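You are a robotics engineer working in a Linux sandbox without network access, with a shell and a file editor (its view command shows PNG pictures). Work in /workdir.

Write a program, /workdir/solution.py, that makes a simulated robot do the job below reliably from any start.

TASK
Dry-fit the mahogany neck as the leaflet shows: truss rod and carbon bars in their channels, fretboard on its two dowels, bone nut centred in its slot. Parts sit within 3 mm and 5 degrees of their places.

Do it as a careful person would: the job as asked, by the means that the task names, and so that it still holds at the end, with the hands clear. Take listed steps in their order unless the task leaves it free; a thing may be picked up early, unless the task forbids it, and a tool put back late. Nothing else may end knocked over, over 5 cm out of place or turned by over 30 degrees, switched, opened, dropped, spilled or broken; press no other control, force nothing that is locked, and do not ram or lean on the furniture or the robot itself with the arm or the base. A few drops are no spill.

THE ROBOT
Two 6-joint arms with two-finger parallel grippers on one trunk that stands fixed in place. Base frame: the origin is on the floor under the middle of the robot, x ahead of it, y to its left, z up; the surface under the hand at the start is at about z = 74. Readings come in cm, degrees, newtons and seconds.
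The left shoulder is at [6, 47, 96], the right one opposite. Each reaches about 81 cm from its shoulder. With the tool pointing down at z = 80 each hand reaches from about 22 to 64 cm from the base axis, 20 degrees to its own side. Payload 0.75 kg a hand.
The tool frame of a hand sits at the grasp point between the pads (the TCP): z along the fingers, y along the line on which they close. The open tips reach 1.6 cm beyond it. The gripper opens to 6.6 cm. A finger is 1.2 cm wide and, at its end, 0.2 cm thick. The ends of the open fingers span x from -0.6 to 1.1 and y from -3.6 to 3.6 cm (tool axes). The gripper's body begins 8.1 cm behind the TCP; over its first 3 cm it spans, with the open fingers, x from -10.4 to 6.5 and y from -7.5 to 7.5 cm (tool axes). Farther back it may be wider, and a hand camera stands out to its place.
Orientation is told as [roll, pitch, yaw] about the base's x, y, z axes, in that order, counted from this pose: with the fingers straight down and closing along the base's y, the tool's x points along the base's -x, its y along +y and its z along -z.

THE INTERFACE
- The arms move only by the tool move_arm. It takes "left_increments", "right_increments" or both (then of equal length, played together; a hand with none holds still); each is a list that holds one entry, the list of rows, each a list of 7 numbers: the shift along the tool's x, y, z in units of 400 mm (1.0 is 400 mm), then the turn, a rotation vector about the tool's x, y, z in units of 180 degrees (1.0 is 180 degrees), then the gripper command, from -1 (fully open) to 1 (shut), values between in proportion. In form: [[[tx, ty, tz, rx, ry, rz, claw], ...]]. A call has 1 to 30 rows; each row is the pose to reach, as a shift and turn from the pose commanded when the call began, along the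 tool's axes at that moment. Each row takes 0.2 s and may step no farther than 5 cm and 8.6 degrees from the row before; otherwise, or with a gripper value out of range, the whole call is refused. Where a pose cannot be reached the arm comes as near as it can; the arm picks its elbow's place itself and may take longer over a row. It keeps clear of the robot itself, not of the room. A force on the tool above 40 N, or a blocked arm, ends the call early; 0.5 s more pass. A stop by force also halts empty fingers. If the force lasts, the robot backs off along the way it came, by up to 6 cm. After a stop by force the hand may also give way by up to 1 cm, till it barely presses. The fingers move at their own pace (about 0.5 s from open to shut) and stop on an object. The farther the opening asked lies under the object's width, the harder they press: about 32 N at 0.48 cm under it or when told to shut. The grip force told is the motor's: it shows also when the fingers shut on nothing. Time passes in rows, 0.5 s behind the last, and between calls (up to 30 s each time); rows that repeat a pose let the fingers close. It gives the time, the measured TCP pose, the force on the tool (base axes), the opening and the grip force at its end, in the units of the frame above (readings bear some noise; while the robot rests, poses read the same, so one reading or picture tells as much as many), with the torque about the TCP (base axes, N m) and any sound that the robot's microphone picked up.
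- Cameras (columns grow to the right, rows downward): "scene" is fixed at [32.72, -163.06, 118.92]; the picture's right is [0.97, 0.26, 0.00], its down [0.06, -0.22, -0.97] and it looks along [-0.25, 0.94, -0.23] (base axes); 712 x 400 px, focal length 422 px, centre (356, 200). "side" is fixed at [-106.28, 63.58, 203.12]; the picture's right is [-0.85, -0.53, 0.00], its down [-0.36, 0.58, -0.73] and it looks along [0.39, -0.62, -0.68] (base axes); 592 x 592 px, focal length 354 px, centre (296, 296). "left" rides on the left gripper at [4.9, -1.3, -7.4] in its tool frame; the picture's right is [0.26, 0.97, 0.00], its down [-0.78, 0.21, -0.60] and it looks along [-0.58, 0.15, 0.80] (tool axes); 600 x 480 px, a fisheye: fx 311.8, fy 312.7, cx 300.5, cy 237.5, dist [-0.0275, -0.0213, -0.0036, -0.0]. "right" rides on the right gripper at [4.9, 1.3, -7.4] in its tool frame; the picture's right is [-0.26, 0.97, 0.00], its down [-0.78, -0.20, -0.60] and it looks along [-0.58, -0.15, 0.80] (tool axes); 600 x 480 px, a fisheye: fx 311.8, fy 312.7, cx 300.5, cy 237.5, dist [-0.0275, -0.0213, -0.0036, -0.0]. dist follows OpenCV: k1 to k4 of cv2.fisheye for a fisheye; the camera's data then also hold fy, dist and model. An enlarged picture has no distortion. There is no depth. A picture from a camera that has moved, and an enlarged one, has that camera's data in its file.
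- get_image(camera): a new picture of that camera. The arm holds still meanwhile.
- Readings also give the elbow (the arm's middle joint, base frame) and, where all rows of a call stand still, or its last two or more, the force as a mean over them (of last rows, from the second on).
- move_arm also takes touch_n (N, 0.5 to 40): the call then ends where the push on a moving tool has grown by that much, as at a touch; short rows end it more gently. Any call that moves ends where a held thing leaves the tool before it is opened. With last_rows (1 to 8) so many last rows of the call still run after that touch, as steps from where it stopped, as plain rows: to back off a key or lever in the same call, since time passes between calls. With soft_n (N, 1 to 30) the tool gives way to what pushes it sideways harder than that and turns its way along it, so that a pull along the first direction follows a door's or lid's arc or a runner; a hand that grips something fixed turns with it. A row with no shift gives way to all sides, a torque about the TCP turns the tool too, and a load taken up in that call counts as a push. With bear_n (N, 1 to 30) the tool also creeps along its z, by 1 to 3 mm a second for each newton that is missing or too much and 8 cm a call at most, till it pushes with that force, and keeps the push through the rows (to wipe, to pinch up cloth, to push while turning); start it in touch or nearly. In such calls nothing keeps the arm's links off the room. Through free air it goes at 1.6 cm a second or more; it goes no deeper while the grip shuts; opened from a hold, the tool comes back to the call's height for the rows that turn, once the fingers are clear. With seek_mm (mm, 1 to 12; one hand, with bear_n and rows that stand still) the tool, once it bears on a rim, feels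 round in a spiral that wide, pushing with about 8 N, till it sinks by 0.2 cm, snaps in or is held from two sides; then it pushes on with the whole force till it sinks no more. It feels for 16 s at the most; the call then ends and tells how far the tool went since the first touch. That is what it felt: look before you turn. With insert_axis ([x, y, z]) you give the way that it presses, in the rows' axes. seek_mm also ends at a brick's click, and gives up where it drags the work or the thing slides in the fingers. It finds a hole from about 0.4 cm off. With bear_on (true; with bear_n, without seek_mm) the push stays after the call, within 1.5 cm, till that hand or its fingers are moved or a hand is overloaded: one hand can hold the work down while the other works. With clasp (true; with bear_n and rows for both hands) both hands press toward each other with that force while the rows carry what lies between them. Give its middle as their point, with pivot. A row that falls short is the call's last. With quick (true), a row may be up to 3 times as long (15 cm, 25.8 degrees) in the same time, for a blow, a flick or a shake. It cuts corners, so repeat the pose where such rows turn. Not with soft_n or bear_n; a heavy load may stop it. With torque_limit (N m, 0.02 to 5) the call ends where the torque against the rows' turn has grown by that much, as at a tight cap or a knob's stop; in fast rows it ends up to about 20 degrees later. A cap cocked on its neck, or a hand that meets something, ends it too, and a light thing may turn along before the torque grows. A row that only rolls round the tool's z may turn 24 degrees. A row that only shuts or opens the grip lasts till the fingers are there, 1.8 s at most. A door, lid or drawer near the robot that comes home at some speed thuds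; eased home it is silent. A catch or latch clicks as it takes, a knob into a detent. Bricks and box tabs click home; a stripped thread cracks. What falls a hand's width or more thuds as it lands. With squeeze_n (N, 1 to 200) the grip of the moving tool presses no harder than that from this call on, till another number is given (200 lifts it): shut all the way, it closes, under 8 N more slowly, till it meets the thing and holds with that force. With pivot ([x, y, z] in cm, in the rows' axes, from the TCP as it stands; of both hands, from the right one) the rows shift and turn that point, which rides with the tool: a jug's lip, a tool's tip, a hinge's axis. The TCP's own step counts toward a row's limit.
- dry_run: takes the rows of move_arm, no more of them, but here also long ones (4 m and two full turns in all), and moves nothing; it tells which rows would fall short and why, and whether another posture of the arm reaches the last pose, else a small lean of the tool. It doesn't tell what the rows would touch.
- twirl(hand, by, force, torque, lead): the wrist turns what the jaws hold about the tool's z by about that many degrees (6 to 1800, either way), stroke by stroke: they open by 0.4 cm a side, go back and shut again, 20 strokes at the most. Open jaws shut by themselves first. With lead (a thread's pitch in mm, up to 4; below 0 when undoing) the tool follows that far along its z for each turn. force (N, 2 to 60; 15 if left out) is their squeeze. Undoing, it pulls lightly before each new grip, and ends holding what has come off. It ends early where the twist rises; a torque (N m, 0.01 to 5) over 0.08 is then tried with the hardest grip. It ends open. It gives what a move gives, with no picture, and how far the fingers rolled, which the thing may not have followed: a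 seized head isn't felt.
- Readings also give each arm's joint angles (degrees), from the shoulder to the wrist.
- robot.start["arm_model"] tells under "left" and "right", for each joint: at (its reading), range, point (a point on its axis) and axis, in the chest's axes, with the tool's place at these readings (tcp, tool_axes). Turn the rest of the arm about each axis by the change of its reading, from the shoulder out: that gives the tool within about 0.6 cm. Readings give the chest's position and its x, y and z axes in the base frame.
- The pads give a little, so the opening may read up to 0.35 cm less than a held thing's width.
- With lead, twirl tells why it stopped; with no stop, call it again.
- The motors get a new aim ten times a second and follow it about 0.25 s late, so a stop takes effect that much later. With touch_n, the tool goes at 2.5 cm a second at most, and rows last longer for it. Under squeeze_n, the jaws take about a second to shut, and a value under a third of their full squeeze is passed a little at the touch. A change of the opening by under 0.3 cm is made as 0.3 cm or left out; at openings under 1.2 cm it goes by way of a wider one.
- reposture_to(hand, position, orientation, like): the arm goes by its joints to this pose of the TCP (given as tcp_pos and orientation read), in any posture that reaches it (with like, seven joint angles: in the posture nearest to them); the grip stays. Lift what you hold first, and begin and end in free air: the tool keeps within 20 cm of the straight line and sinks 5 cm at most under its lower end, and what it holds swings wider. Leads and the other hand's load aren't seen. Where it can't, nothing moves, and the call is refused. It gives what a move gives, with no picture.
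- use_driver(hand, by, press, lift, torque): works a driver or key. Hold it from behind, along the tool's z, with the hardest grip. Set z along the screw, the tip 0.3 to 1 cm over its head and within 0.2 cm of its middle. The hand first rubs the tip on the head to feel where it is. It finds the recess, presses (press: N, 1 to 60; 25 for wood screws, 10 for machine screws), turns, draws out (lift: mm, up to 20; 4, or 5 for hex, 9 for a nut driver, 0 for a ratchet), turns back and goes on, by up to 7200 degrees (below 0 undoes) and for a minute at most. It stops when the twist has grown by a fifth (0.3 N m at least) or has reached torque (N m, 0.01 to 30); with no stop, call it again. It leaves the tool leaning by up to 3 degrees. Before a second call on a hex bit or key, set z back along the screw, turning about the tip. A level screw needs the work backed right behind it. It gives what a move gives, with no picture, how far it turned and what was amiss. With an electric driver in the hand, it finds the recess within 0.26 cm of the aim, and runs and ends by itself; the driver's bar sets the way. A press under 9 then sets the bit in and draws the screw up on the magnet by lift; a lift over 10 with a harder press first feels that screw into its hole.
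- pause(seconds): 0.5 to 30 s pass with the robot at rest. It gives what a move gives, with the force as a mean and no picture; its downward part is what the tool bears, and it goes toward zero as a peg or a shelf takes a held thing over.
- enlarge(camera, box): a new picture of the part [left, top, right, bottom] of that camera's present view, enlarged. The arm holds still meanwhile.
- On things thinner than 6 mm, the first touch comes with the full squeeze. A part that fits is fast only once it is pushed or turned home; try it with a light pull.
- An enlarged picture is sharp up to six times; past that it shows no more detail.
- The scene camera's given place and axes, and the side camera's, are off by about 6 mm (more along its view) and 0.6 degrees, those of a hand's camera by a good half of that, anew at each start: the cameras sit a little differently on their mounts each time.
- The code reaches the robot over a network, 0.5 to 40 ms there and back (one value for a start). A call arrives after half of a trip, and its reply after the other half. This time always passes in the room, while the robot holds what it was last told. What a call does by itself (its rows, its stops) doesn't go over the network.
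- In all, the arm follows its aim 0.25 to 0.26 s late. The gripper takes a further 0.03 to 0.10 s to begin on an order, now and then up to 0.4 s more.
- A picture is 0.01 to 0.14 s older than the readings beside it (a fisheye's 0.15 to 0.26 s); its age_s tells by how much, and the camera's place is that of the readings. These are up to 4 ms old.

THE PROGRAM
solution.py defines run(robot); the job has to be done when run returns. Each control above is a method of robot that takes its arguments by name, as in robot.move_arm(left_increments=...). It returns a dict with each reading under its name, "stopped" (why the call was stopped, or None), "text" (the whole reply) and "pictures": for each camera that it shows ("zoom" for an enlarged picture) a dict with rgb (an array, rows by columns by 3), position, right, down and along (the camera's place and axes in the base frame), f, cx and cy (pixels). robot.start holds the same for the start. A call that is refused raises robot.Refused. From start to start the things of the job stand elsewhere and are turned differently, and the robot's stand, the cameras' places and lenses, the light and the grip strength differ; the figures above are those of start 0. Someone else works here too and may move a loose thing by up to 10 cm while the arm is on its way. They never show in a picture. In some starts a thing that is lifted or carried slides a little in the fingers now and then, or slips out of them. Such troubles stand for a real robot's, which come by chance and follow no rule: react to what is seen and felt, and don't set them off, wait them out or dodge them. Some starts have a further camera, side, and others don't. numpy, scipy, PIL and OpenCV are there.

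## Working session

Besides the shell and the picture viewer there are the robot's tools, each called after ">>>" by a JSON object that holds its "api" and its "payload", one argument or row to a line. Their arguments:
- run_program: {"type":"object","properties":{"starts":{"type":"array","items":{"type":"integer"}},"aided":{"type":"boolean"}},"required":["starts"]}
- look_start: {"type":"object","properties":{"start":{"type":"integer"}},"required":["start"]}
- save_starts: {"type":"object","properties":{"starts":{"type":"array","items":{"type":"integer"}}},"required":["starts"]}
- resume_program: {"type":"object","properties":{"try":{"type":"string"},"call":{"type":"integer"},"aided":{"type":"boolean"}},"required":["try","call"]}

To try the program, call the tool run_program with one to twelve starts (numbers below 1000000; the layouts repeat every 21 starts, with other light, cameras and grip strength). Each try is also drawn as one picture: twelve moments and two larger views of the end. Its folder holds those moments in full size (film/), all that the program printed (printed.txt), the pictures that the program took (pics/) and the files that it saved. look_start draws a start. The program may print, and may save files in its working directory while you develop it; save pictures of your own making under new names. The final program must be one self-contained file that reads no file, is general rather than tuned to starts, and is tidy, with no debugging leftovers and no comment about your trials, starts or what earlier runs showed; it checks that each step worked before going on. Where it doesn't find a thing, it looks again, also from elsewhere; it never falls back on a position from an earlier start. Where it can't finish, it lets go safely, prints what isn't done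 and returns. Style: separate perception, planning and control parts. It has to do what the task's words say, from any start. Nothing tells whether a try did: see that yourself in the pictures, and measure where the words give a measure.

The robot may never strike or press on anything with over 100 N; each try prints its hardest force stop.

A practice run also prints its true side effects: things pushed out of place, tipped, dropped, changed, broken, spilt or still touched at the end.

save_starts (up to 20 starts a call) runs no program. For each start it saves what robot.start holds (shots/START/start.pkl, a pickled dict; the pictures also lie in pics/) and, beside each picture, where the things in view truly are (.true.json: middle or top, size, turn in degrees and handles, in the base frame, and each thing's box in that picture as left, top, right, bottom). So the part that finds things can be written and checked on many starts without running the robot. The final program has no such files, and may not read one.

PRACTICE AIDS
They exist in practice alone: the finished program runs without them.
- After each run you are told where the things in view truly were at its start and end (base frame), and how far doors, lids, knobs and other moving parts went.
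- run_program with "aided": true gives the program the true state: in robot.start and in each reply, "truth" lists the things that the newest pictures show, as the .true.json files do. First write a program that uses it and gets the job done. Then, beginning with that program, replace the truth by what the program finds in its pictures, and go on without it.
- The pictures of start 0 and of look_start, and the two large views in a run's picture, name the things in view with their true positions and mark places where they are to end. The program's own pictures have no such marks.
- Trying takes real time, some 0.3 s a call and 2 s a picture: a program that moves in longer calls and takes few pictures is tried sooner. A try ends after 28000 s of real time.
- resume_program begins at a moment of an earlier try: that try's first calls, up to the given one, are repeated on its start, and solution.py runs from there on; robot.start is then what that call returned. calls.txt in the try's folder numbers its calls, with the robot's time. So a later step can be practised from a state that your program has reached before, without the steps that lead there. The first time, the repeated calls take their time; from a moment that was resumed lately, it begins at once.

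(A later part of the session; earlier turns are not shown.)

>>> {"api": "run_program", "payload": {
  "starts": [154,175,148,131,128,129,126,132,134,135,139,143],
  "aided": true
}}

```text
start 154: the program ran to its end; ended at 2785 s after 1835 calls; force stops 0; side effects: none; picture: runs/043_start154/film.png
truly, at the start (base frame, cm): blue truss rod middle [54.5, -22.0, 75.8], turned -87.0 degrees; carbon bar middle [46.1, -22.5, 75.7], turned -87.0 degrees; carbon bar middle [50.3, -22.3, 75.7], turned -87.0 degrees; dotted fretboard middle [74.9, -28.7, 75.7], turned -86.0 degrees; black dowel middle [47.6, 2.5, 74.9], turned -54.0 degrees; black dowel middle [48.1, -21.7, 74.9], turned 15.0 degrees; bone top nut middle [47.4, 16.9, 74.6], turned 24.0 degrees; rod rest middle [50.3, -22.3, 74.8], turned -87.0 degrees; mahogany neck middle [63.0, -15.4, 76.0], turned -90.0 degrees; dowel block middle [49.5, 9.0, 75.0], turned -90.0 degrees; gold speed knob middle [47.7, -57.3, 76.5], turned 90.0 degrees
truly, at the end (base frame, cm): blue truss rod middle [63.0, -25.8, 76.6], turned -90.0 degrees; carbon bar middle [61.9, -23.9, 76.7], turned -90.0 degrees; carbon bar middle [64.2, -23.9, 76.7], turned -90.0 degrees; dotted fretboard middle [65.5, -30.3, 77.5], turned -104.0 degrees; bone top nut middle [47.4, 16.9, 74.6], turned 24.0 degrees; brown pickup box right lid wing middle [48.3, 40.7, 74.1], turned to 0.0 degrees (shut 90.0, open 0.0); brown pickup box right back ear middle [47.2, 51.4, 74.1], turned to 0.0 degrees (shut 90.0, open 0.0); gold speed knob middle [47.7, -57.3, 76.5], turned 90.0 degrees; rod rest middle [50.3, -22.2, 74.8], turned -87.0 degrees; brown pickup box right side middle [47.2, 62.2, 74.1], turned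 to 0.0 degrees (shut 90.0, open 0.0); gold speed knob middle [47.7, -62.5, 76.5], turned 90.0 degrees; gold speed knob middle [53.5, -57.3, 76.5], turned 90.0 degrees; brown pickup box lid middle [59.5, 41.0, 74.1], turned to 0.0 degrees (shut 90.0, open 0.0); gold speed knob middle [47.7, -67.7, 76.5], turned 90.0 degrees; brown pickup box lid flap middle [59.5, 31.2, 74.1], turned to 0.0 degrees (shut 90.0, open 0.0); brown pickup box back wall middle [59.5, 51.3, 74.1], turned to -0.0 degrees (shut 90.0, open 0.0)
truly, parts that move: brown pickup box right lid wing turns from 90 (shut) to 0 (open) degrees: 0 at the start, 0 to 0 on the way, 0 at the end; brown pickup box right back ear turns from 90 (shut) to 0 (open) degrees: 0 at the start, 0 to 0 on the way, 0 at the end; brown pickup box right side turns from 90 (shut) to 0 (open) degrees: 0 at the start, 0 to 0 on the way, 0 at the end; brown pickup box lid turns from 90 (shut) to 0 (open) degrees: 0 at the start, 0 to 0 on the way, 0 at the end; brown pickup box lid flap turns from 90 (shut) to 0 (open) degrees: 0 at the start, 0 to 0 on the way, 0 at the end; brown pickup box back wall turns from 90 (shut) to 0 (open) degrees: -0 at the start, -0 to -0 on the way, -0 at the end; brown pickup box left lid wing turns from 90 (shut) to 0 (open) degrees: 0 at the start, 0 to 0 on the way, 0 at the end; brown pickup box left back ear turns from 90 (shut) to 0 (open) degrees: 0 at the start, 0 to 0 on the way, 0 at the end

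start 175: the program ran to its end; ended at 3251 s after 2040 calls; force stops 2, the hardest at 40 N; side effects: none; picture: runs/043_start175/film.png
truly, at the start (base frame, cm): blue truss rod middle [54.5, -22.0, 75.8], turned -87.0 degrees; carbon bar middle [46.1, -22.5, 75.7], turned -87.0 degrees; carbon bar middle [50.3, -22.3, 75.7], turned -87.0 degrees; dotted fretboard middle [74.9, -28.7, 75.7], turned -86.0 degrees; black dowel middle [48.1, -21.7, 74.9], turned 15.0 degrees; bone top nut middle [47.4, 16.9, 74.6], turned 24.0 degrees; gold speed knob middle [47.7, -67.7, 76.5], turned 90.0 degrees; knurled switch nut middle [53.5, -67.7, 76.7], turned 90.0 degrees; gold speed knob middle [47.7, -57.3, 76.5], turned 90.0 degrees; cream switch tip middle [53.5, -62.5, 77.0], turned 90.0 degrees; gold speed knob middle [53.5, -57.3, 76.5], turned 90.0 degrees; cream switch ring middle [59.3, -67.7, 76.6], turned -90.0 degrees; dowel block middle [49.5, 9.0, 75.0], turned -90.0 degrees; thumbwheel post middle [59.3, -62.5, 76.5], turned 90.0 degrees; hardware board middle [60.5, -62.5, 75.4], turned -90.0 degrees; thumbwheel post middle [59.3, -57.5, 76.5], turned 90.0 degrees
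truly, at the end (base frame, cm): blue truss rod middle [63.0, -26.0, 76.6], turned -90.0 degrees; carbon bar middle [61.9, -23.9, 76.7], turned -90.0 degrees; carbon bar middle [64.2, -23.9, 76.7], turned -90.0 degrees; dotted fretboard middle [73.8, -28.4, 75.7], turned -102.0 degrees; bone top nut middle [47.4, 16.9, 74.6], turned 24.0 degrees; brown pickup box right lid wing middle [48.3, 40.7, 74.1], turned to 0.0 degrees (shut 90.0, open 0.0); brown pickup box right back ear middle [47.2, 51.4, 74.1], turned to 0.0 degrees (shut 90.0, open 0.0); gold speed knob middle [47.7, -57.3, 76.5], turned 90.0 degrees; rod rest middle [50.1, -22.3, 74.8], turned -86.0 degrees; brown pickup box right side middle [47.2, 62.2, 74.1], turned to 0.0 degrees (shut 90.0, open 0.0); gold speed knob middle [53.5, -57.3, 76.5], turned 90.0 degrees; brown pickup box lid middle [59.5, 41.0, 74.1], turned to 0.0 degrees (shut 90.0, open 0.0); brown pickup box lid flap middle [59.5, 31.2, 74.1], turned to 0.0 degrees (shut 90.0, open 0.0); brown pickup box back wall middle [59.5, 51.3, 74.1], turned to -0.0 degrees (shut 90.0, open 0.0)
truly, parts that move: brown pickup box right lid wing turns from 90 (shut) to 0 (open) degrees: 0 at the start, 0 to 0 on the way, 0 at the end; brown pickup box right back ear turns from 90 (shut) to 0 (open) degrees: 0 at the start, 0 to 0 on the way, 0 at the end; brown pickup box right side turns from 90 (shut) to 0 (open) degrees: 0 at the start, 0 to 0 on the way, 0 at the end; brown pickup box lid turns from 90 (shut) to 0 (open) degrees: 0 at the start, 0 to 0 on the way, 0 at the end; brown pickup box lid flap turns from 90 (shut) to 0 (open) degrees: 0 at the start, 0 to 0 on the way, 0 at the end; brown pickup box left lid wing turns from 90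 (shut) to 0 (open) degrees: 0 at the start, 0 to 0 on the way, 0 at the end; brown pickup box back wall turns from 90 (shut) to 0 (open) degrees: -0 at the start, -0 to -0 on the way, -0 at the end; brown pickup box left back ear turns from 90 (shut) to 0 (open) degrees: 0 at the start, 0 to 0 on the way, 0 at the end

start 148: the program ran to its end; ended at 3098 s after 1987 calls; force stops 0; side effects: none; picture: runs/043_start148/film.png
truly, at the start (base frame, cm): blue truss rod middle [44.2, -4.9, 75.8], turned -94.0 degrees; carbon bar middle [35.9, -4.2, 75.7], turned -94.0 degrees; carbon bar middle [40.1, -4.5, 75.7], turned -94.0 degrees; dotted fretboard middle [64.9, 6.5, 75.7], turned -92.0 degrees; black dowel middle [31.3, 26.9, 74.9], turned 118.0 degrees; black dowel middle [29.8, 5.8, 74.9], turned -135.0 degrees; bone top nut middle [60.1, 15.7, 74.6], turned -104.0 degrees; rod rest middle [40.1, -4.5, 74.8], turned -94.0 degrees; mahogany neck middle [53.0, 4.6, 76.0], turned -90.0 degrees; dowel block middle [39.5, 29.0, 75.0], turned -90.0 degrees; gold speed knob middle [37.7, -37.3, 76.5], turned 90.0 degrees; gold speed knob middle [43.5, -37.3, 76.5], turned 90.0 degrees; fretboard rest middle [64.9, 6.5, 74.7], turned -92.0 degrees; gold speed knob middle [37.7, -42.5, 76.5], turned 90.0 degrees; cream switch tip middle [43.5, -42.5, 77.0], turned 90.0 degrees; thumbwheel post middle [49.3, -42.5, 76.5], turned 90.0 degrees
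truly, at the end (base frame, cm): blue truss rod middle [53.1, -6.1, 76.6], turned -90.0 degrees; carbon bar middle [54.2, -3.9, 76.7], turned -90.0 degrees; carbon bar middle [51.9, -3.9, 76.7], turned -90.0 degrees; dotted fretboard middle [47.4, -3.3, 75.5], turned -90.0 degrees; bone top nut middle [60.1, 15.7, 74.6], turned -104.0 degrees; gold speed knob middle [37.7, -42.5, 76.5], turned 90.0 degrees; gold speed knob middle [37.7, -37.3, 76.5], turned 90.0 degrees; gold speed knob middle [37.7, -47.7, 76.5], turned 90.0 degrees; cream switch tip middle [43.5, -42.5, 77.0], turned 90.0 degrees; gold speed knob middle [43.5, -37.3, 76.5], turned 90.0 degrees; knurled switch nut middle [43.5, -47.7, 76.7], turned 90.0 degrees; dowel block middle [39.5, 29.0, 75.0], turned -90.0 degrees; thumbwheel post middle [49.3, -42.5, 76.5], turned 90.0 degrees; thumbwheel post middle [49.3, -37.5, 76.5], turned 90.0 degrees; cream switch ring middle [49.3, -47.7, 76.6], turned -90.0 degrees; hardware board middle [50.5, -42.5, 75.4], turned -90.0 degrees
truly, parts that move: brown pickup box right lid wing turns from 90 (shut) to 0 (open) degrees: 0 at the start, 0 to 0 on the way, 0 at the end; brown pickup box lid flap turns from 90 (shut) to 0 (open) degrees: 0 at the start, 0 to 0 on the way, 0 at the end; brown pickup box lid turns from 90 (shut) to 0 (open) degrees: 0 at the start, 0 to 0 on the way, 0 at the end; brown pickup box right back ear turns from 90 (shut) to 0 (open) degrees: 0 at the start, 0 to 0 on the way, 0 at the end; brown pickup box left lid wing turns from 90 (shut) to 0 (open) degrees: 0 at the start, 0 to 0 on the way, 0 at the end; brown pickup box back wall turns from 90 (shut) to 0 (open) degrees: -0 at the start, -0 to -0 on the way, -0 at the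 end; brown pickup box left back ear turns from 90 (shut) to 0 (open) degrees: 0 at the start, 0 to 0 on the way, 0 at the end

start 131: the program ran to its end; ended at 3512 s after 2196 calls; force stops 0; side effects: none; picture: runs/043_start131/film.png
truly, at the start (base frame, cm): blue truss rod middle [49.9, -21.6, 75.8], turned -93.0 degrees; carbon bar middle [41.5, -21.2, 75.7], turned -93.0 degrees; carbon bar middle [45.7, -21.4, 75.7], turned -93.0 degrees; dotted fretboard middle [69.4, -21.9, 75.7], turned -90.0 degrees; black dowel middle [37.0, 18.0, 74.9], turned 50.0 degrees; black dowel middle [52.6, 5.7, 74.9], turned 41.0 degrees; bone top nut middle [47.7, -10.8, 75.5], turned -96.0 degrees; dowel block middle [44.5, 9.0, 75.0], turned -90.0 degrees; rod rest middle [45.7, -21.4, 74.8], turned -93.0 degrees; mahogany neck middle [58.0, -15.4, 76.0], turned -90.0 degrees; gold speed knob middle [42.7, -57.3, 76.5], turned 90.0 degrees; brown pickup box lid flap middle [54.5, 31.2, 74.1], turned to 0.0 degrees (shut 90.0, open 0.0); gold speed knob middle [48.5, -57.3, 76.5], turned 90.0 degrees; fretboard rest middle [69.4, -21.9, 74.7], turned -90.0 degrees; brown pickup box right lid wing middle [43.3, 40.7, 74.1], turned to 0.0 degrees (shut 90.0, open 0.0)
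truly, at the end (base frame, cm): blue truss rod middle [58.0, -26.1, 76.6], turned -90.0 degrees; carbon bar middle [56.9, -24.0, 76.7], turned -90.0 degrees; carbon bar middle [59.2, -24.0, 76.7], turned -90.0 degrees; dotted fretboard middle [58.0, -24.1, 77.4], turned -90.0 degrees; black dowel middle [59.2, -2.3, 76.8], turned -17.0 degrees; bone top nut middle [57.9, -0.2, 77.4], turned 0.0 degrees; brown pickup box right lid wing middle [43.3, 40.7, 74.1], turned to 0.0 degrees (shut 90.0, open 0.0); brown pickup box right back ear middle [42.2, 51.4, 74.1], turned to 0.0 degrees (shut 90.0, open 0.0); gold speed knob middle [42.7, -57.3, 76.5], turned 90.0 degrees; gold speed knob middle [42.7, -62.5, 76.5], turned 90.0 degrees; gold speed knob middle [48.5, -57.3, 76.5], turned 90.0 degrees; rod rest middle [45.5, -21.4, 74.8], turned -92.0 degrees; brown pickup box right side middle [42.2, 62.2, 74.1], turned to 0.0 degrees (shut 90.0, open 0.0); brown pickup box lid middle [54.5, 41.0, 74.1], turned to 0.0 degrees (shut 90.0, open 0.0); brown pickup box lid flap middle [54.5, 31.2, 74.1], turned to 0.0 degrees (shut 90.0, open 0.0); brown pickup box back wall middle [54.5, 51.3, 74.1], turned to -0.0 degrees (shut 90.0, open 0.0)
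truly, parts that move: brown pickup box lid flap turns from 90 (shut) to 0 (open) degrees: 0 at the start, 0 to 0 on the way, 0 at the end; brown pickup box right lid wing turns from 90 (shut) to 0 (open) degrees: 0 at the start, 0 to 0 on the way, 0 at the end; brown pickup box right back ear turns from 90 (shut) to 0 (open) degrees: 0 at the start, 0 to 0 on the way, 0 at the end; brown pickup box right side turns from 90 (shut) to 0 (open) degrees: 0 at the start, 0 to 0 on the way, 0 at the end; brown pickup box lid turns from 90 (shut) to 0 (open) degrees: 0 at the start, 0 to 0 on the way, 0 at the end; brown pickup box back wall turns from 90 (shut) to 0 (open) degrees: -0 at the start, -0 to -0 on the way, -0 at the end; brown pickup box left lid wing turns from 90 (shut) to 0 (open) degrees: 0 at the start, 0 to 0 on the way, 0 at the end; brown pickup box left back ear turns from 90 (shut) to 0 (open) degrees: 0 at the start, 0 to 0 on the way, 0 at the end

start 128: the program ran to its end; ended at 3751 s after 2380 calls; force stops 0; side effects: none; picture: runs/043_start128/film.png
truly, at the start (base frame, cm): blue truss rod middle [47.9, -20.6, 75.8], turned -83.0 degrees; carbon bar middle [39.5, -21.6, 75.7], turned -83.0 degrees; carbon bar middle [43.7, -21.1, 75.7], turned -83.0 degrees; dotted fretboard middle [67.8, -24.0, 75.7], turned -90.0 degrees; black dowel middle [49.8, 11.0, 74.9], turned 37.0 degrees; black dowel middle [45.9, 6.0, 74.9], turned 60.0 degrees; bone top nut middle [41.6, -19.4, 74.6], turned 109.0 degrees; dowel block middle [41.4, 11.6, 75.0], turned -97.0 degrees; rod rest middle [43.7, -21.1, 74.8], turned -83.0 degrees; mahogany neck middle [58.0, -15.4, 76.0], turned -90.0 degrees; brown pickup box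 lid flap middle [54.5, 31.2, 74.1], turned to 0.0 degrees (shut 90.0, open 0.0); fretboard rest middle [67.8, -24.0, 74.7], turned -90.0 degrees; gold speed knob middle [42.7, -57.3, 76.5], turned 90.0 degrees; brown pickup box right lid wing middle [43.3, 40.7, 74.1], turned to 0.0 degrees (shut 90.0, open 0.0); gold speed knob middle [48.5, -57.3, 76.5], turned 90.0 degrees
truly, at the end (base frame, cm): blue truss rod middle [58.0, -25.8, 76.6], turned -90.0 degrees; carbon bar middle [56.9, -23.9, 76.7], turned -90.0 degrees; carbon bar middle [59.2, -23.9, 76.7], turned -90.0 degrees; dotted fretboard middle [52.5, -22.8, 75.6], turned -90.0 degrees; black dowel middle [59.3, -2.2, 76.8], turned 75.0 degrees; bone top nut middle [41.1, -19.4, 74.6], turned 93.0 degrees; brown pickup box right lid wing middle [43.3, 40.7, 74.1], turned to 0.0 degrees (shut 90.0, open 0.0); brown pickup box right back ear middle [42.2, 51.4, 74.1], turned to 0.0 degrees (shut 90.0, open 0.0); gold speed knob middle [42.7, -57.3, 76.5], turned 90.0 degrees; rod rest middle [42.4, -21.0, 74.8], turned -87.0 degrees; gold speed knob middle [42.7, -62.5, 76.5], turned 90.0 degrees; gold speed knob middle [48.5, -57.3, 76.5], turned 90.0 degrees; brown pickup box right side middle [42.2, 62.2, 74.1], turned to 0.0 degrees (shut 90.0, open 0.0); brown pickup box lid middle [54.5, 41.0, 74.1], turned to 0.0 degrees (shut 90.0, open 0.0); brown pickup box lid flap middle [54.5, 31.2, 74.1], turned to 0.0 degrees (shut 90.0, open 0.0); gold speed knob middle [42.7, -67.7, 76.5], turned 90.0 degrees
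truly, parts that move: brown pickup box lid flap turns from 90 (shut) to 0 (open) degrees: 0 at the start, 0 to 0 on the way, 0 at the end; brown pickup box right lid wing turns from 90 (shut) to 0 (open) degrees: 0 at the start, 0 to 0 on the way, 0 at the end; brown pickup box right back ear turns from 90 (shut) to 0 (open) degrees: 0 at the start, 0 to 0 on the way, 0 at the end; brown pickup box right side turns from 90 (shut) to 0 (open) degrees: 0 at the start, 0 to 0 on the way, 0 at the end; brown pickup box lid turns from 90 (shut) to 0 (open) degrees: 0 at the start, 0 to 0 on the way, 0 at the end; brown pickup box back wall turns from 90 (shut) to 0 (open) degrees: -0 at the start, -0 to -0 on the way, -0 at the end; brown pickup box left lid wing turns from 90 (shut) to 0 (open) degrees: 0 at the start, 0 to 0 on the way, 0 at the end; brown pickup box left back ear turns from 90 (shut) to 0 (open) degrees: 0 at the start, 0 to 0 on the way, 0 at the end

start 129: the program ran to its end; ended at 1841 s after 1259 calls; force stops 0; side effects: none; picture: runs/043_start129/film.png
truly, at the start (base frame, cm): blue truss rod middle [37.6, -26.8, 75.8], turned -83.0 degrees; carbon bar middle [29.3, -27.8, 75.7], turned -83.0 degrees; carbon bar middle [33.5, -27.3, 75.7], turned -83.0 degrees; dotted fretboard middle [60.4, -31.2, 75.7], turned -87.0 degrees; black dowel middle [53.9, -1.7, 74.9], turned -90.0 degrees; black dowel middle [41.4, 2.2, 74.9], turned 89.0 degrees; bone top nut middle [29.3, 12.9, 74.6], turned 49.0 degrees; dowel block middle [34.5, 4.0, 75.0], turned -90.0 degrees; rod rest middle [33.5, -27.3, 74.8], turned -83.0 degrees; mahogany neck middle [48.0, -20.4, 76.0], turned -90.0 degrees; brown pickup box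 lid flap middle [44.5, 26.2, 74.1], turned to 0.0 degrees (shut 90.0, open 0.0); fretboard rest middle [60.4, -31.2, 74.7], turned -87.0 degrees; brown pickup box right lid wing middle [33.3, 35.7, 74.1], turned to 0.0 degrees (shut 90.0, open 0.0); brown pickup box lid middle [44.5, 36.0, 74.1], turned to 0.0 degrees (shut 90.0, open 0.0); gold speed knob middle [38.5, -62.3, 76.5], turned 90.0 degrees; thumbwheel post middle [44.3, -62.5, 76.5], turned 90.0 degrees
truly, at the end (base frame, cm): blue truss rod middle [48.0, -30.9, 76.6], turned -90.0 degrees; carbon bar middle [46.8, -29.0, 76.7], turned -90.0 degrees; carbon bar middle [49.2, -29.0, 76.7], turned -90.0 degrees; dotted fretboard middle [47.9, -29.1, 77.4], turned -90.0 degrees; black dowel middle [49.2, -7.4, 76.8], turned -135.0 degrees; bone top nut middle [47.9, -5.2, 77.4], turned 1.0 degrees; brown pickup box right lid wing middle [33.3, 35.7, 74.1], turned to 0.0 degrees (shut 90.0, open 0.0); brown pickup box right back ear middle [32.2, 46.4, 74.1], turned to 0.0 degrees (shut 90.0, open 0.0); rod rest middle [33.5, -27.3, 74.8], turned -84.0 degrees; brown pickup box right side middle [32.2, 57.2, 74.1], turned to 0.0 degrees (shut 90.0, open 0.0); brown pickup box lid middle [44.5, 36.0, 74.1], turned to 0.0 degrees (shut 90.0, open 0.0); brown pickup box back wall middle [44.5, 46.3, 74.1], turned to -0.0 degrees (shut 90.0, open 0.0); gold speed knob middle [32.7, -62.3, 76.5], turned 90.0 degrees; gold speed knob middle [38.5, -62.3, 76.5], turned 90.0 degrees; brown pickup box lid flap middle [44.5, 26.2, 74.1], turned to 0.0 degrees (shut 90.0, open 0.0); brown pickup box middle [44.5, 57.2, 74.1], turned -180.0 degrees
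truly, parts that move: brown pickup box lid flap turns from 90 (shut) to 0 (open) degrees: 0 at the start, 0 to 0 on the way, 0 at the end; brown pickup box right lid wing turns from 90 (shut) to 0 (open) degrees: 0 at the start, 0 to 0 on the way, 0 at the end; brown pickup box lid turns from 90 (shut) to 0 (open) degrees: 0 at the start, 0 to 0 on the way, 0 at the end; brown pickup box right back ear turns from 90 (shut) to 0 (open) degrees: 0 at the start, 0 to 0 on the way, 0 at the end; brown pickup box right side turns from 90 (shut) to 0 (open) degrees: 0 at the start, 0 to 0 on the way, 0 at the end; brown pickup box back wall turns from 90 (shut) to 0 (open) degrees: -0 at the start, -0 to -0 on the way, -0 at the end; brown pickup box left lid wing turns from 90 (shut) to 0 (open) degrees: 0 at the start, 0 to 0 on the way, 0 at the end; brown pickup box left back ear turns from 90 (shut) to 0 (open) degrees: 0 at the start, 0 to 0 on the way, 0 at the end

start 126: the program ran to its end; ended at 2244 s after 1515 calls; force stops 0; side effects: none; picture: runs/043_start126/film.png
truly, at the start (base frame, cm): blue truss rod middle [42.0, -28.9, 75.8], turned -89.0 degrees; carbon bar middle [33.6, -29.0, 75.7], turned -89.0 degrees; carbon bar middle [37.8, -28.9, 75.7], turned -89.0 degrees; dotted fretboard middle [63.4, -23.4, 75.7], turned -89.0 degrees; black dowel middle [33.5, -0.2, 74.9], turned -146.0 degrees; black dowel middle [32.4, 2.4, 74.9], turned 121.0 degrees; bone top nut middle [46.0, 16.7, 74.6], turned 89.0 degrees; rod rest middle [37.8, -28.9, 74.8], turned -89.0 degrees; dowel block middle [39.5, 9.0, 75.0], turned -90.0 degrees; mahogany neck middle [53.0, -15.4, 76.0], turned -90.0 degrees; fretboard rest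 middle [63.4, -23.4, 74.7], turned -89.0 degrees; gold speed knob middle [37.7, -57.3, 76.5], turned 90.0 degrees; gold speed knob middle [43.5, -57.3, 76.5], turned 90.0 degrees; brown pickup box lid flap middle [49.5, 31.2, 74.1], turned to 0.0 degrees (shut 90.0, open 0.0); thumbwheel post middle [49.3, -57.5, 76.5], turned 90.0 degrees; gold speed knob middle [37.7, -62.5, 76.5], turned 90.0 degrees
truly, at the end (base frame, cm): blue truss rod middle [53.1, -25.8, 76.6], turned -90.0 degrees; carbon bar middle [51.9, -23.9, 76.7], turned -90.0 degrees; carbon bar middle [54.2, -23.9, 76.7], turned -90.0 degrees; dotted fretboard middle [53.0, -24.1, 77.4], turned -90.0 degrees; black dowel middle [54.3, -2.3, 76.8], turned 155.0 degrees; bone top nut middle [53.1, -0.2, 77.4], turned -180.0 degrees; brown pickup box right lid wing middle [38.3, 40.7, 74.1], turned to 0.0 degrees (shut 90.0, open 0.0); rod rest middle [37.8, -28.9, 74.8], turned -89.0 degrees; brown pickup box right back ear middle [37.2, 51.4, 74.1], turned to 0.0 degrees (shut 90.0, open 0.0); gold speed knob middle [37.7, -57.3, 76.5], turned 90.0 degrees; gold speed knob middle [43.5, -57.3, 76.5], turned 90.0 degrees; gold speed knob middle [37.7, -62.5, 76.5], turned 90.0 degrees; brown pickup box lid middle [49.5, 41.0, 74.1], turned to 0.0 degrees (shut 90.0, open 0.0); brown pickup box right side middle [37.2, 62.2, 74.1], turned to 0.0 degrees (shut 90.0, open 0.0); brown pickup box lid flap middle [49.5, 31.2, 74.1], turned to 0.0 degrees (shut 90.0, open 0.0); brown pickup box back wall middle [49.5, 51.3, 74.1], turned to -0.0 degrees (shut 90.0, open 0.0)
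truly, parts that move: brown pickup box lid flap turns from 90 (shut) to 0 (open) degrees: 0 at the start, 0 to 0 on the way, 0 at the end; brown pickup box right lid wing turns from 90 (shut) to 0 (open) degrees: 0 at the start, 0 to 0 on the way, 0 at the end; brown pickup box right back ear turns from 90 (shut) to 0 (open) degrees: 0 at the start, 0 to 0 on the way, 0 at the end; brown pickup box lid turns from 90 (shut) to 0 (open) degrees: 0 at the start, 0 to 0 on the way, 0 at the end; brown pickup box right side turns from 90 (shut) to 0 (open) degrees: 0 at the start, 0 to 0 on the way, 0 at the end; brown pickup box back wall turns from 90 (shut) to 0 (open) degrees: -0 at the start, -0 to -0 on the way, -0 at the end; brown pickup box left lid wing turns from 90 (shut) to 0 (open) degrees: 0 at the start, 0 to 0 on the way, 0 at the end; brown pickup box left back ear turns from 90 (shut) to 0 (open) degrees: 0 at the start, 0 to 0 on the way, 0 at the end

start 132: the program ran to its end; ended at 2124 s after 1351 calls; force stops 0; side effects: none; picture: runs/043_start132/film.png
truly, at the start (base frame, cm): blue truss rod middle [41.5, -3.3, 75.8], turned -91.0 degrees; carbon bar middle [33.1, -3.2, 75.7], turned -91.0 degrees; carbon bar middle [37.3, -3.2, 75.7], turned -91.0 degrees; dotted fretboard middle [64.1, -2.0, 75.7], turned -91.0 degrees; black dowel middle [32.9, 19.4, 74.9], turned -76.0 degrees; bone top nut middle [62.0, 11.3, 76.6], turned -54.0 degrees; dowel block middle [39.5, 29.0, 75.0], turned -90.0 degrees; rod rest middle [37.3, -3.2, 74.8], turned -91.0 degrees; mahogany neck middle [53.0, 4.6, 76.0], turned -90.0 degrees; gold speed knob middle [37.7, -37.3, 76.5], turned 90.0 degrees
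truly, at the end (base frame, cm): blue truss rod middle [53.0, -5.9, 76.6], turned -90.0 degrees; carbon bar middle [54.2, -4.0, 76.7], turned -90.0 degrees; carbon bar middle [51.8, -4.0, 76.7], turned -90.0 degrees; dotted fretboard middle [52.9, -4.0, 77.4], turned -90.0 degrees; black dowel middle [54.1, 17.7, 76.8], turned 27.0 degrees; bone top nut middle [52.9, 19.7, 77.4], turned -180.0 degrees; gold speed knob middle [37.7, -37.3, 76.5], turned 90.0 degrees; gold speed knob middle [37.7, -42.5, 76.5], turned 90.0 degrees; gold speed knob middle [37.7, -47.7, 76.5], turned 90.0 degrees; cream switch tip middle [43.5, -42.5, 77.0], turned 90.0 degrees; gold speed knob middle [43.5, -37.3, 76.5], turned 90.0 degrees; knurled switch nut middle [43.5, -47.7, 76.7], turned 90.0 degrees; dowel block middle [39.5, 29.0, 75.0], turned -90.0 degrees; thumbwheel post middle [49.3, -37.5, 76.5], turned 90.0 degrees; thumbwheel post middle [49.3, -42.5, 76.5], turned 90.0 degrees; cream switch ring middle [49.3, -47.7, 76.6], turned -90.0 degrees
truly, parts that move: brown pickup box right lid wing turns from 90 (shut) to 0 (open) degrees: 0 at the start, 0 to 0 on the way, 0 at the end; brown pickup box lid flap turns from 90 (shut) to 0 (open) degrees: 0 at the start, 0 to 0 on the way, 0 at the end; brown pickup box lid turns from 90 (shut) to 0 (open) degrees: 0 at the start, 0 to 0 on the way, 0 at the end; brown pickup box right back ear turns from 90 (shut) to 0 (open) degrees: 0 at the start, 0 to 0 on the way, 0 at the end; brown pickup box left lid wing turns from 90 (shut) to 0 (open) degrees: 0 at the start, 0 to 0 on the way, 0 at the end; brown pickup box back wall turns from 90 (shut) to 0 (open) degrees: -0 at the start, -0 to -0 on the way, -0 at the end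; brown pickup box left back ear turns from 90 (shut) to 0 (open) degrees: 0 at the start, 0 to 0 on the way, 0 at the end

start 134: the program ran to its end; ended at 2380 s after 1615 calls; force stops 0; side effects: none; picture: runs/043_start134/film.png
truly, at the start (base frame, cm): blue truss rod middle [41.3, -20.0, 75.8], turned -89.0 degrees; carbon bar middle [32.9, -20.1, 75.7], turned -89.0 degrees; carbon bar middle [37.1, -20.0, 75.7], turned -89.0 degrees; dotted fretboard middle [66.0, -16.6, 75.7], turned -92.0 degrees; black dowel middle [58.9, -4.2, 74.9], turned 55.0 degrees; black dowel middle [44.8, 1.2, 74.9], turned -15.0 degrees; bone top nut middle [31.6, 16.6, 74.6], turned -66.0 degrees; dowel block middle [37.0, 11.2, 75.0], turned -101.0 degrees; rod rest middle [37.1, -20.0, 74.8], turned -89.0 degrees; mahogany neck middle [53.0, -15.4, 76.0], turned -90.0 degrees; gold speed knob middle [43.5, -57.3, 76.5], turned 90.0 degrees; thumbwheel post middle [49.3, -57.5, 76.5], turned 90.0 degrees; gold speed knob middle [37.7, -57.3, 76.5], turned 90.0 degrees; tailpiece stud middle [54.5, -57.5, 76.3], turned 90.0 degrees; fretboard rest middle [66.0, -16.6, 74.7], turned -92.0 degrees; cream switch tip middle [43.5, -62.5, 77.0], turned 90.0 degrees
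truly, at the end (base frame, cm): blue truss rod middle [53.0, -27.3, 76.6], turned -90.0 degrees; carbon bar middle [51.8, -23.9, 76.7], turned -90.0 degrees; carbon bar middle [54.1, -23.9, 76.7], turned -90.0 degrees; dotted fretboard middle [61.5, -21.0, 74.3], turned -89.0 degrees; bone top nut middle [31.6, 16.6, 74.6], turned -66.0 degrees; brown pickup box right lid wing middle [38.3, 40.7, 74.1], turned to 0.0 degrees (shut 90.0, open 0.0); brown pickup box right back ear middle [37.2, 51.4, 74.1], turned to 0.0 degrees (shut 90.0, open 0.0); rod rest middle [37.1, -20.0, 74.8], turned -89.0 degrees; gold speed knob middle [43.5, -57.3, 76.5], turned 90.0 degrees; brown pickup box lid middle [49.5, 41.0, 74.1], turned to 0.0 degrees (shut 90.0, open 0.0); brown pickup box right side middle [37.2, 62.2, 74.1], turned to 0.0 degrees (shut 90.0, open 0.0); brown pickup box lid flap middle [49.5, 31.2, 74.1], turned to 0.0 degrees (shut 90.0, open 0.0); brown pickup box back wall middle [49.5, 51.3, 74.1], turned to -0.0 degrees (shut 90.0, open 0.0); thumbwheel post middle [49.3, -57.5, 76.5], turned 90.0 degrees; gold speed knob middle [37.7, -67.7, 76.5], turned 90.0 degrees; dowel block middle [37.0, 11.2, 75.0], turned -101.0 degrees
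truly, parts that move: brown pickup box right lid wing turns from 90 (shut) to 0 (open) degrees: 0 at the start, 0 to 0 on the way, 0 at the end; brown pickup box right back ear turns from 90 (shut) to 0 (open) degrees: 0 at the start, 0 to 0 on the way, 0 at the end; brown pickup box lid turns from 90 (shut) to 0 (open) degrees: 0 at the start, 0 to 0 on the way, 0 at the end; brown pickup box right side turns from 90 (shut) to 0 (open) degrees: 0 at the start, 0 to 0 on the way, 0 at the end; brown pickup box lid flap turns from 90 (shut) to 0 (open) degrees: 0 at the start, 0 to 0 on the way, 0 at the end; brown pickup box back wall turns from 90 (shut) to 0 (open) degrees: -0 at the start, -0 to -0 on the way, -0 at the end; brown pickup box left lid wing turns from 90 (shut) to 0 (open) degrees: 0 at the start, 0 to 0 on the way, 0 at the end; brown pickup box left back ear turns from 90 (shut) to 0 (open) degrees: 0 at the start, 0 to 0 on the way, 0 at the end

start 135: the program ran to its end; ended at 4326 s after 2788 calls; force stops 0; side effects: none; picture: runs/043_start135/film.png
truly, at the start (base frame, cm): blue truss rod middle [42.5, -25.0, 75.8], turned -85.0 degrees; carbon bar middle [34.1, -25.7, 75.7], turned -85.0 degrees; carbon bar middle [38.3, -25.3, 75.7], turned -85.0 degrees; dotted fretboard middle [65.4, -15.7, 75.7], turned -91.0 degrees; black dowel middle [32.5, 14.5, 74.9], turned 121.0 degrees; black dowel middle [33.5, 10.6, 74.9], turned 47.0 degrees; bone top nut middle [37.1, -5.4, 74.6], turned -81.0 degrees; dowel block middle [39.5, 9.0, 75.0], turned -90.0 degrees; gold speed knob middle [43.5, -57.3, 76.5], turned 90.0 degrees; gold speed knob middle [37.7, -57.3, 76.5], turned 90.0 degrees; thumbwheel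 post middle [49.3, -57.5, 76.5], turned 90.0 degrees; rod rest middle [38.3, -25.3, 74.8], turned -85.0 degrees; cream switch tip middle [43.5, -62.5, 77.0], turned 90.0 degrees; gold speed knob middle [37.7, -62.5, 76.5], turned 90.0 degrees; thumbwheel post middle [49.3, -62.5, 76.5], turned 90.0 degrees; hardware board middle [50.5, -62.5, 75.4], turned -90.0 degrees
truly, at the end (base frame, cm): blue truss rod middle [45.8, -27.6, 74.4], turned -89.0 degrees; carbon bar middle [34.1, -25.7, 75.7], turned -85.0 degrees; carbon bar middle [38.3, -25.3, 75.7], turned -85.0 degrees; dotted fretboard middle [65.4, -15.7, 75.7], turned -91.0 degrees; black dowel middle [32.5, 14.5, 74.9], turned 121.0 degrees; black dowel middle [33.5, 10.6, 74.9], turned 47.0 degrees; bone top nut middle [37.1, -5.4, 74.6], turned -81.0 degrees; brown pickup box right lid wing middle [38.3, 40.7, 74.1], turned to 0.0 degrees (shut 90.0, open 0.0); brown pickup box right back ear middle [37.2, 51.4, 74.1], turned to 0.0 degrees (shut 90.0, open 0.0); rod rest middle [38.3, -25.3, 74.8], turned -85.0 degrees; gold speed knob middle [37.7, -57.3, 76.5], turned 90.0 degrees; gold speed knob middle [43.5, -57.3, 76.5], turned 90.0 degrees; brown pickup box lid middle [49.5, 41.0, 74.1], turned to 0.0 degrees (shut 90.0, open 0.0); gold speed knob middle [37.7, -62.5, 76.5], turned 90.0 degrees; brown pickup box right side middle [37.2, 62.2, 74.1], turned to 0.0 degrees (shut 90.0, open 0.0); brown pickup box lid flap middle [49.5, 31.2, 74.1], turned to 0.0 degrees (shut 90.0, open 0.0)
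truly, parts that move: brown pickup box right lid wing turns from 90 (shut) to 0 (open) degrees: 0 at the start, 0 to 0 on the way, 0 at the end; brown pickup box right back ear turns from 90 (shut) to 0 (open) degrees: 0 at the start, 0 to 0 on the way, 0 at the end; brown pickup box lid turns from 90 (shut) to 0 (open) degrees: 0 at the start, 0 to 0 on the way, 0 at the end; brown pickup box right side turns from 90 (shut) to 0 (open) degrees: 0 at the start, 0 to 0 on the way, 0 at the end; brown pickup box lid flap turns from 90 (shut) to 0 (open) degrees: 0 at the start, 0 to 0 on the way, 0 at the end; brown pickup box back wall turns from 90 (shut) to 0 (open) degrees: -0 at the start, -0 to -0 on the way, -0 at the end; brown pickup box left lid wing turns from 90 (shut) to 0 (open) degrees: 0 at the start, 0 to 0 on the way, 0 at the end; brown pickup box left back ear turns from 90 (shut) to 0 (open) degrees: 0 at the start, 0 to 0 on the way, 0 at the end

start 139: the program ran to its end; ended at 2428 s after 1637 calls; force stops 0; side effects: none; picture: runs/043_start139/film.png
truly, at the start (base frame, cm): blue truss rod middle [33.5, -13.0, 75.8], turned -90.0 degrees; carbon bar middle [25.1, -13.0, 75.7], turned -90.0 degrees; carbon bar middle [29.3, -13.0, 75.7], turned -90.0 degrees; dotted fretboard middle [54.7, -10.6, 75.7], turned -90.0 degrees; black dowel middle [34.4, 10.6, 74.9], turned -83.0 degrees; black dowel middle [36.1, -6.3, 74.9], turned 132.0 degrees; bone top nut middle [50.1, -4.8, 74.6], turned 116.0 degrees; dowel block middle [29.5, 19.0, 75.0], turned -90.0 degrees; rod rest middle [29.3, -13.0, 74.8], turned -90.0 degrees; mahogany neck middle [43.0, -5.4, 76.0], turned -90.0 degrees; fretboard rest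 middle [54.7, -10.6, 74.7], turned -90.0 degrees; brown pickup box lid flap middle [39.5, 41.2, 74.1], turned to 0.0 degrees (shut 90.0, open 0.0); gold speed knob middle [33.5, -47.3, 76.5], turned 90.0 degrees; gold speed knob middle [27.7, -47.3, 76.5], turned 90.0 degrees; neck leaflet middle [71.8, -1.3, 87.3], turned -85.0 degrees; thumbwheel post middle [39.3, -47.5, 76.5], turned 90.0 degrees
truly, at the end (base frame, cm): blue truss rod middle [42.9, -15.9, 76.6], turned -90.0 degrees; carbon bar middle [44.1, -13.9, 76.7], turned -90.0 degrees; carbon bar middle [41.8, -13.9, 76.7], turned -90.0 degrees; dotted fretboard middle [50.7, -12.8, 75.2], turned -89.0 degrees; black dowel middle [44.2, 7.7, 77.0], turned 66.0 degrees; gold speed knob middle [27.7, -47.3, 76.5], turned 90.0 degrees; gold speed knob middle [33.5, -47.3, 76.5], turned 90.0 degrees; gold speed knob middle [27.7, -52.5, 76.5], turned 90.0 degrees; brown pickup box right lid wing middle [28.3, 50.7, 74.1], turned to 0.0 degrees (shut 90.0, open 0.0); cream switch tip middle [33.5, -52.5, 77.0], turned 90.0 degrees; thumbwheel post middle [39.3, -47.5, 76.5], turned 90.0 degrees; brown pickup box lid flap middle [39.5, 41.2, 74.1], turned to 0.0 degrees (shut 90.0, open 0.0); gold speed knob middle [27.7, -57.7, 76.5], turned 90.0 degrees; thumbwheel post middle [39.3, -52.5, 76.5], turned 90.0 degrees; brown pickup box lid middle [39.5, 51.0, 74.1], turned to 0.0 degrees (shut 90.0, open 0.0); knurled switch nut middle [33.5, -57.7, 76.7], turned 90.0 degrees
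truly, parts that move: brown pickup box lid flap turns from 90 (shut) to 0 (open) degrees: 0 at the start, 0 to 0 on the way, 0 at the end; brown pickup box right lid wing turns from 90 (shut) to 0 (open) degrees: 0 at the start, 0 to 0 on the way, 0 at the end; brown pickup box lid turns from 90 (shut) to 0 (open) degrees: 0 at the start, 0 to 0 on the way, 0 at the end; brown pickup box right back ear turns from 90 (shut) to 0 (open) degrees: 0 at the start, 0 to 0 on the way, 0 at the end; brown pickup box back wall turns from 90 (shut) to 0 (open) degrees: -0 at the start, -0 to -0 on the way, -0 at the end; brown pickup box left lid wing turns from 90 (shut) to 0 (open) degrees: 0 at the start, 0 to 0 on the way, 0 at the end; brown pickup box right side turns from 90 (shut) to 0 (open) degrees: 0 at the start, 0 to 0 on the way, 0 at the end; brown pickup box left back ear turns from 90 (shut) to 0 (open) degrees: 0 at the start, 0 to 0 on the way, 0 at the end

start 143: the program ran to its end; ended at 6343 s after 3837 calls; force stops 0; side effects: none; picture: runs/043_start143/film.png
truly, at the start (base frame, cm): blue truss rod middle [47.9, -23.6, 75.8], turned -92.0 degrees; carbon bar middle [39.5, -23.3, 75.7], turned -92.0 degrees; carbon bar middle [43.7, -23.5, 75.7], turned -92.0 degrees; dotted fretboard middle [68.7, -18.7, 75.7], turned -87.0 degrees; black dowel middle [51.0, -8.7, 74.9], turned 125.0 degrees; black dowel middle [48.8, 19.0, 74.9], turned 64.0 degrees; bone top nut middle [38.1, -0.6, 74.6], turned -157.0 degrees; gold speed knob middle [42.7, -57.3, 76.5], turned 90.0 degrees; gold speed knob middle [48.5, -57.3, 76.5], turned 90.0 degrees; dowel block middle [44.5, 9.0, 75.0], turned -90.0 degrees; thumbwheel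 post middle [54.3, -57.5, 76.5], turned 90.0 degrees; gold speed knob middle [42.7, -62.5, 76.5], turned 90.0 degrees; cream switch tip middle [48.5, -62.5, 77.0], turned 90.0 degrees; rod rest middle [43.7, -23.5, 74.8], turned -92.0 degrees; tailpiece stud middle [59.5, -57.5, 76.3], turned 90.0 degrees; gold speed knob middle [42.7, -67.7, 76.5], turned 90.0 degrees
truly, at the end (base frame, cm): blue truss rod middle [47.5, -27.9, 75.8], turned -93.0 degrees; carbon bar middle [39.2, -23.3, 75.7], turned -93.0 degrees; carbon bar middle [43.4, -23.4, 75.7], turned -93.0 degrees; dotted fretboard middle [68.7, -18.7, 75.7], turned -87.0 degrees; black dowel middle [51.0, -8.7, 74.9], turned 125.0 degrees; black dowel middle [48.8, 19.0, 74.9], turned 64.0 degrees; bone top nut middle [38.1, -0.6, 74.6], turned -157.0 degrees; brown pickup box right lid wing middle [43.3, 40.7, 74.1], turned to 0.0 degrees (shut 90.0, open 0.0); gold speed knob middle [42.7, -57.3, 76.5], turned 90.0 degrees; rod rest middle [43.5, -23.4, 74.8], turned -93.0 degrees; gold speed knob middle [42.7, -62.5, 76.5], turned 90.0 degrees; gold speed knob middle [48.5, -57.3, 76.5], turned 90.0 degrees; brown pickup box right side middle [42.2, 62.2, 74.1], turned to 0.0 degrees (shut 90.0, open 0.0); brown pickup box lid middle [54.5, 41.0, 74.1], turned to 0.0 degrees (shut 90.0, open 0.0); brown pickup box lid flap middle [54.5, 31.2, 74.1], turned to 0.0 degrees (shut 90.0, open 0.0); brown pickup box back wall middle [54.5, 51.3, 74.1], turned to -0.0 degrees (shut 90.0, open 0.0)
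truly, parts that move: brown pickup box right lid wing turns from 90 (shut) to 0 (open) degrees: 0 at the start, 0 to 0 on the way, 0 at the end; brown pickup box right back ear turns from 90 (shut) to 0 (open) degrees: 0 at the start, 0 to 0 on the way, 0 at the end; brown pickup box right side turns from 90 (shut) to 0 (open) degrees: 0 at the start, 0 to 0 on the way, 0 at the end; brown pickup box lid turns from 90 (shut) to 0 (open) degrees: 0 at the start, 0 to 0 on the way, 0 at the end; brown pickup box lid flap turns from 90 (shut) to 0 (open) degrees: 0 at the start, 0 to 0 on the way, 0 at the end; brown pickup box left lid wing turns from 90 (shut) to 0 (open) degrees: 0 at the start, 0 to 0 on the way, 0 at the end; brown pickup box back wall turns from 90 (shut) to 0 (open) degrees: -0 at the start, -0 to -0 on the way, -0 at the end; brown pickup box left back ear turns from 90 (shut) to 0 (open) degrees: 0 at the start, 0 to 0 on the way, 0 at the end
```

```bash
cd /workdir; cat > d.sh <<'EOF'
#!/bin/bash
# d.sh run start kindpattern [n]
grep -E "DROP|Setb|HALT|NOWAY|Error|(found|measure|plan) ($3)" runs/$1_start$2/out.txt | sed -E 's/^\[ *([0-9]+) (c[0-9]+) [0-9]+s\]/\1 \2/; s/sup ([^/]*)[^(]*/\1 /; s/([[ (-])0\./\1./g; s/measure /m /; s/ d \[.*\] w/ w/; s/(truss|carbon) //; s/fretboard/B/; s/ y \[[^]]*\] q.*to / to /; s/Setback: (the )?/! /' | cut -c1-130 | sed -n "${4:-1,30}p"
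EOF
chmod +x d.sh; for s in 135 143; do echo == $s; ./d.sh 043 $s 'truss' 1,26; done
```

```text
== 135
26 c107 found rod (-10.51 -9.59 1.90) y4.9 p-.0 r0.4
46 c136 plan rod right cost .3 tip [0 0 -.02] z [0 0 -1] to (.00 -10.38 2.65) y-.0
50 c152 m rod .97 (-10.51 -9.52 1.88) y5.0 p-.0 r0.4 w 3.39 T[-10.5 -9.6 1.8] y5 t0
51 c166 DROP rod 2 .93 tip [-.26 -10.82 5.34]
! held thing left the tool (injected).
71 c266 found rod (-7.07 -10.21 .44) y1.7 p-.3 r-.1
91 c295 plan rod right cost .5 tip [0 0 -.02] z [0 0 -1] to (.00 -10.38 2.65) y-.0
95 c312 m rod .86 (-7.11 -10.07 .43) y1.7 p-.2 r-.3 w 1.63 T[-7 -10.2 .4] y2 t90
100 c334 m rod .49 (-.03 -10.70 5.85) y-.2 p-3.3 r0.9 w .83 T[-.1 -10.8 5.8] y0 t90
! rod is not where it should be.
104 c348 m rod .66 (-6.72 -9.68 2.55) y1.5 p-.2 r-1.5 w .83 T[-6.7 -9.9 2.5] y2 t91
124 c452 found rod (-7.05 -10.20 .49) y1.8 p-.2 r0.9
144 c481 plan rod right cost .4 tip [0 0 -.02] z [0 0 -1] to (.00 -10.38 2.65) y-.0
148 c498 m rod .83 (-7.05 -10.11 .43) y1.7 p-.2 r0.4 w 1.63 T[-7 -10.1 .4] y2 t90
153 c519 m rod .59 (-.41 -10.45 5.22) y0.7 p-2.4 r1.5 w .83 T[-.5 -10.8 5.2] y0 t90
157 c537 m rod .57 (-.30 -10.69 4.59) y-.9 p-2.2 r-2.6 w .83 T[-.2 -11 4.6] y-1 t92
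162 c558 m rod .76 (-.04 -9.25 3.84) y-.3 p-.9 r-3.9 w .83 T[0 -10.9 3.7] y0 t92
167 c575 m rod .77 (-.05 -12.18 4.64) y0.2 p-1.5 r-.7 w .83 T[0 -12.4 4.5] y0 t88
171 c590 m rod .53 (-.07 -10.76 4.63) y0.4 p-2.6 r-.4 w .83 T[0 -10.9 4.5] y0 t88
176 c608 m rod .58 (.22 -9.40 3.44) y-1.0 p-.8 r-1.0 w .83 T[.2 -10.8 3.4] y0 t89
181 c625 m rod .56 (-.11 -10.71 4.59) y1.2 p-1.1 r-2.8 w .83 T[0 -12.3 4.5] y1 t89
185 c643 m rod .47 (-.01 -10.62 4.64) y0.1 p-1.9 r-.4 w .83 T[-.1 -12.3 4.6] y0 t87
! rod is not where it should be.
189 c657 m rod .86 (-6.81 -11.79 2.51) y1.4 p-.8 r-1.2 w .83 T[-6.8 -11.9 2.4] y2 t86
209 c759 found rod (-6.91 -9.98 .40) y1.9 p-.3 r0.6
229 c788 plan rod right cost .5 tip [0 0 -.02] z [0 0 -1] to (.00 -10.38 2.65) y-.0
== 143
26 c107 found rod (-10.14 -8.26 1.92) y-2.3 p-.0 r0.3
46 c137 plan rod right cost .4 tip [0 0 -.02] z [0 0 -1] to (.00 -10.38 2.65) y-.0
50 c152 m rod .96 (-10.14 -8.26 1.88) y-2.2 p0.0 r0.6 w 3.40 T[-10.1 -8.2 1.8] y-2 t0
51 c160 DROP rod 2 .3 tip [-.11 -10.83 6.62]
! held thing left the tool (injected).
71 c260 found rod (-10.22 -8.49 1.89) y-2.3 p-.1 r0.9
91 c291 plan rod right cost .4 tip [0 0 -.02] z [0 0 -1] to (.00 -10.38 2.65) y-.0
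95 c306 m rod .81 (-10.11 -8.36 1.74) y-2.2 p0.1 r1.1 w 3.38 T[-10.1 -8.5 1.8] y-2 t76
100 c328 m rod .64 (-.40 -11.20 5.32) y0.2 p-2.6 r1.6 w .87 T[-.4 -11.3 5.3] y0 t76
104 c343 m rod .57 (-.12 -10.95 4.68) y-.6 p-3.0 r-.8 w .87 T[-.1 -10.9 4.6] y0 t74
109 c360 m rod .59 (-.10 -10.91 3.84) y-.4 p-1.7 r-.9 w .87 T[-.1 -10.8 3.8] y0 t76
114 c373 m rod .57 (-.08 -9.98 3.55) y-.1 p-.2 r-.6 w .83 T[0 -10 3.4] y0 t87
119 c386 m rod .54 (-.01 -10.02 3.48) y-.3 p-.4 r-.9 w .83 T[.1 -10 3.4] y0 t88
124 c406 m rod .60 (-.15 -10.81 4.49) y-.1 p-1.6 r-1.2 w .82 T[-.1 -10.8 4.4] y0 t87
129 c422 m rod .55 (.07 -10.46 3.42) y-.0 p0.3 r-1.4 w .83 T[.2 -10.7 3.4] y0 t87
134 c440 m rod .55 (-.21 -11.12 4.61) y0.3 p-2.5 r-.3 w .82 T[-.1 -11.1 4.6] y0 t87
139 c457 m rod .57 (.02 -9.30 3.49) y0.3 p-.4 r-.8 w .82 T[.1 -10.7 3.4] y0 t87
144 c470 m rod .56 (-.03 -9.92 3.52) y-.2 p-.3 r-.0 w .82 T[0 -11.3 3.4] y0 t87
149 c483 m rod .63 (-.12 -9.89 3.61) y0.4 p-.1 r-.1 w .83 T[0 -11.4 3.4] y0 t87
154 c503 m rod .62 (-.28 -10.91 4.54) y-.3 p-1.8 r-1.3 w .83 T[-.2 -12.4 4.5] y0 t86
159 c522 m rod .60 (-.14 -10.90 3.75) y-.2 p-1.3 r-1.9 w .82 T[-.1 -12.3 3.7] y0 t85
164 c535 m rod .56 (-.02 -10.27 3.55) y-.5 p-.5 r-1.5 w .82 T[0 -11.6 3.4] y0 t85
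169 c548 m rod .59 (.12 -9.98 3.55) y-.1 p-.0 r-1.7 w .82 T[.2 -11.5 3.4] y0 t84
174 c564 m rod .66 (-.18 -10.83 4.71) y-.1 p-2.4 r-.1 w .82 T[-.1 -12.3 4.6] y0 t85
179 c584 m rod .65 (.13 -10.68 3.57) y0.6 p-.3 r-.7 w .82 T[.2 -12.2 3.5] y0 t85
184 c601 m rod .65 (-.17 -10.96 4.57) y-.2 p-1.9 r-.4 w .82 T[-.1 -12.4 4.5] y0 t85
```

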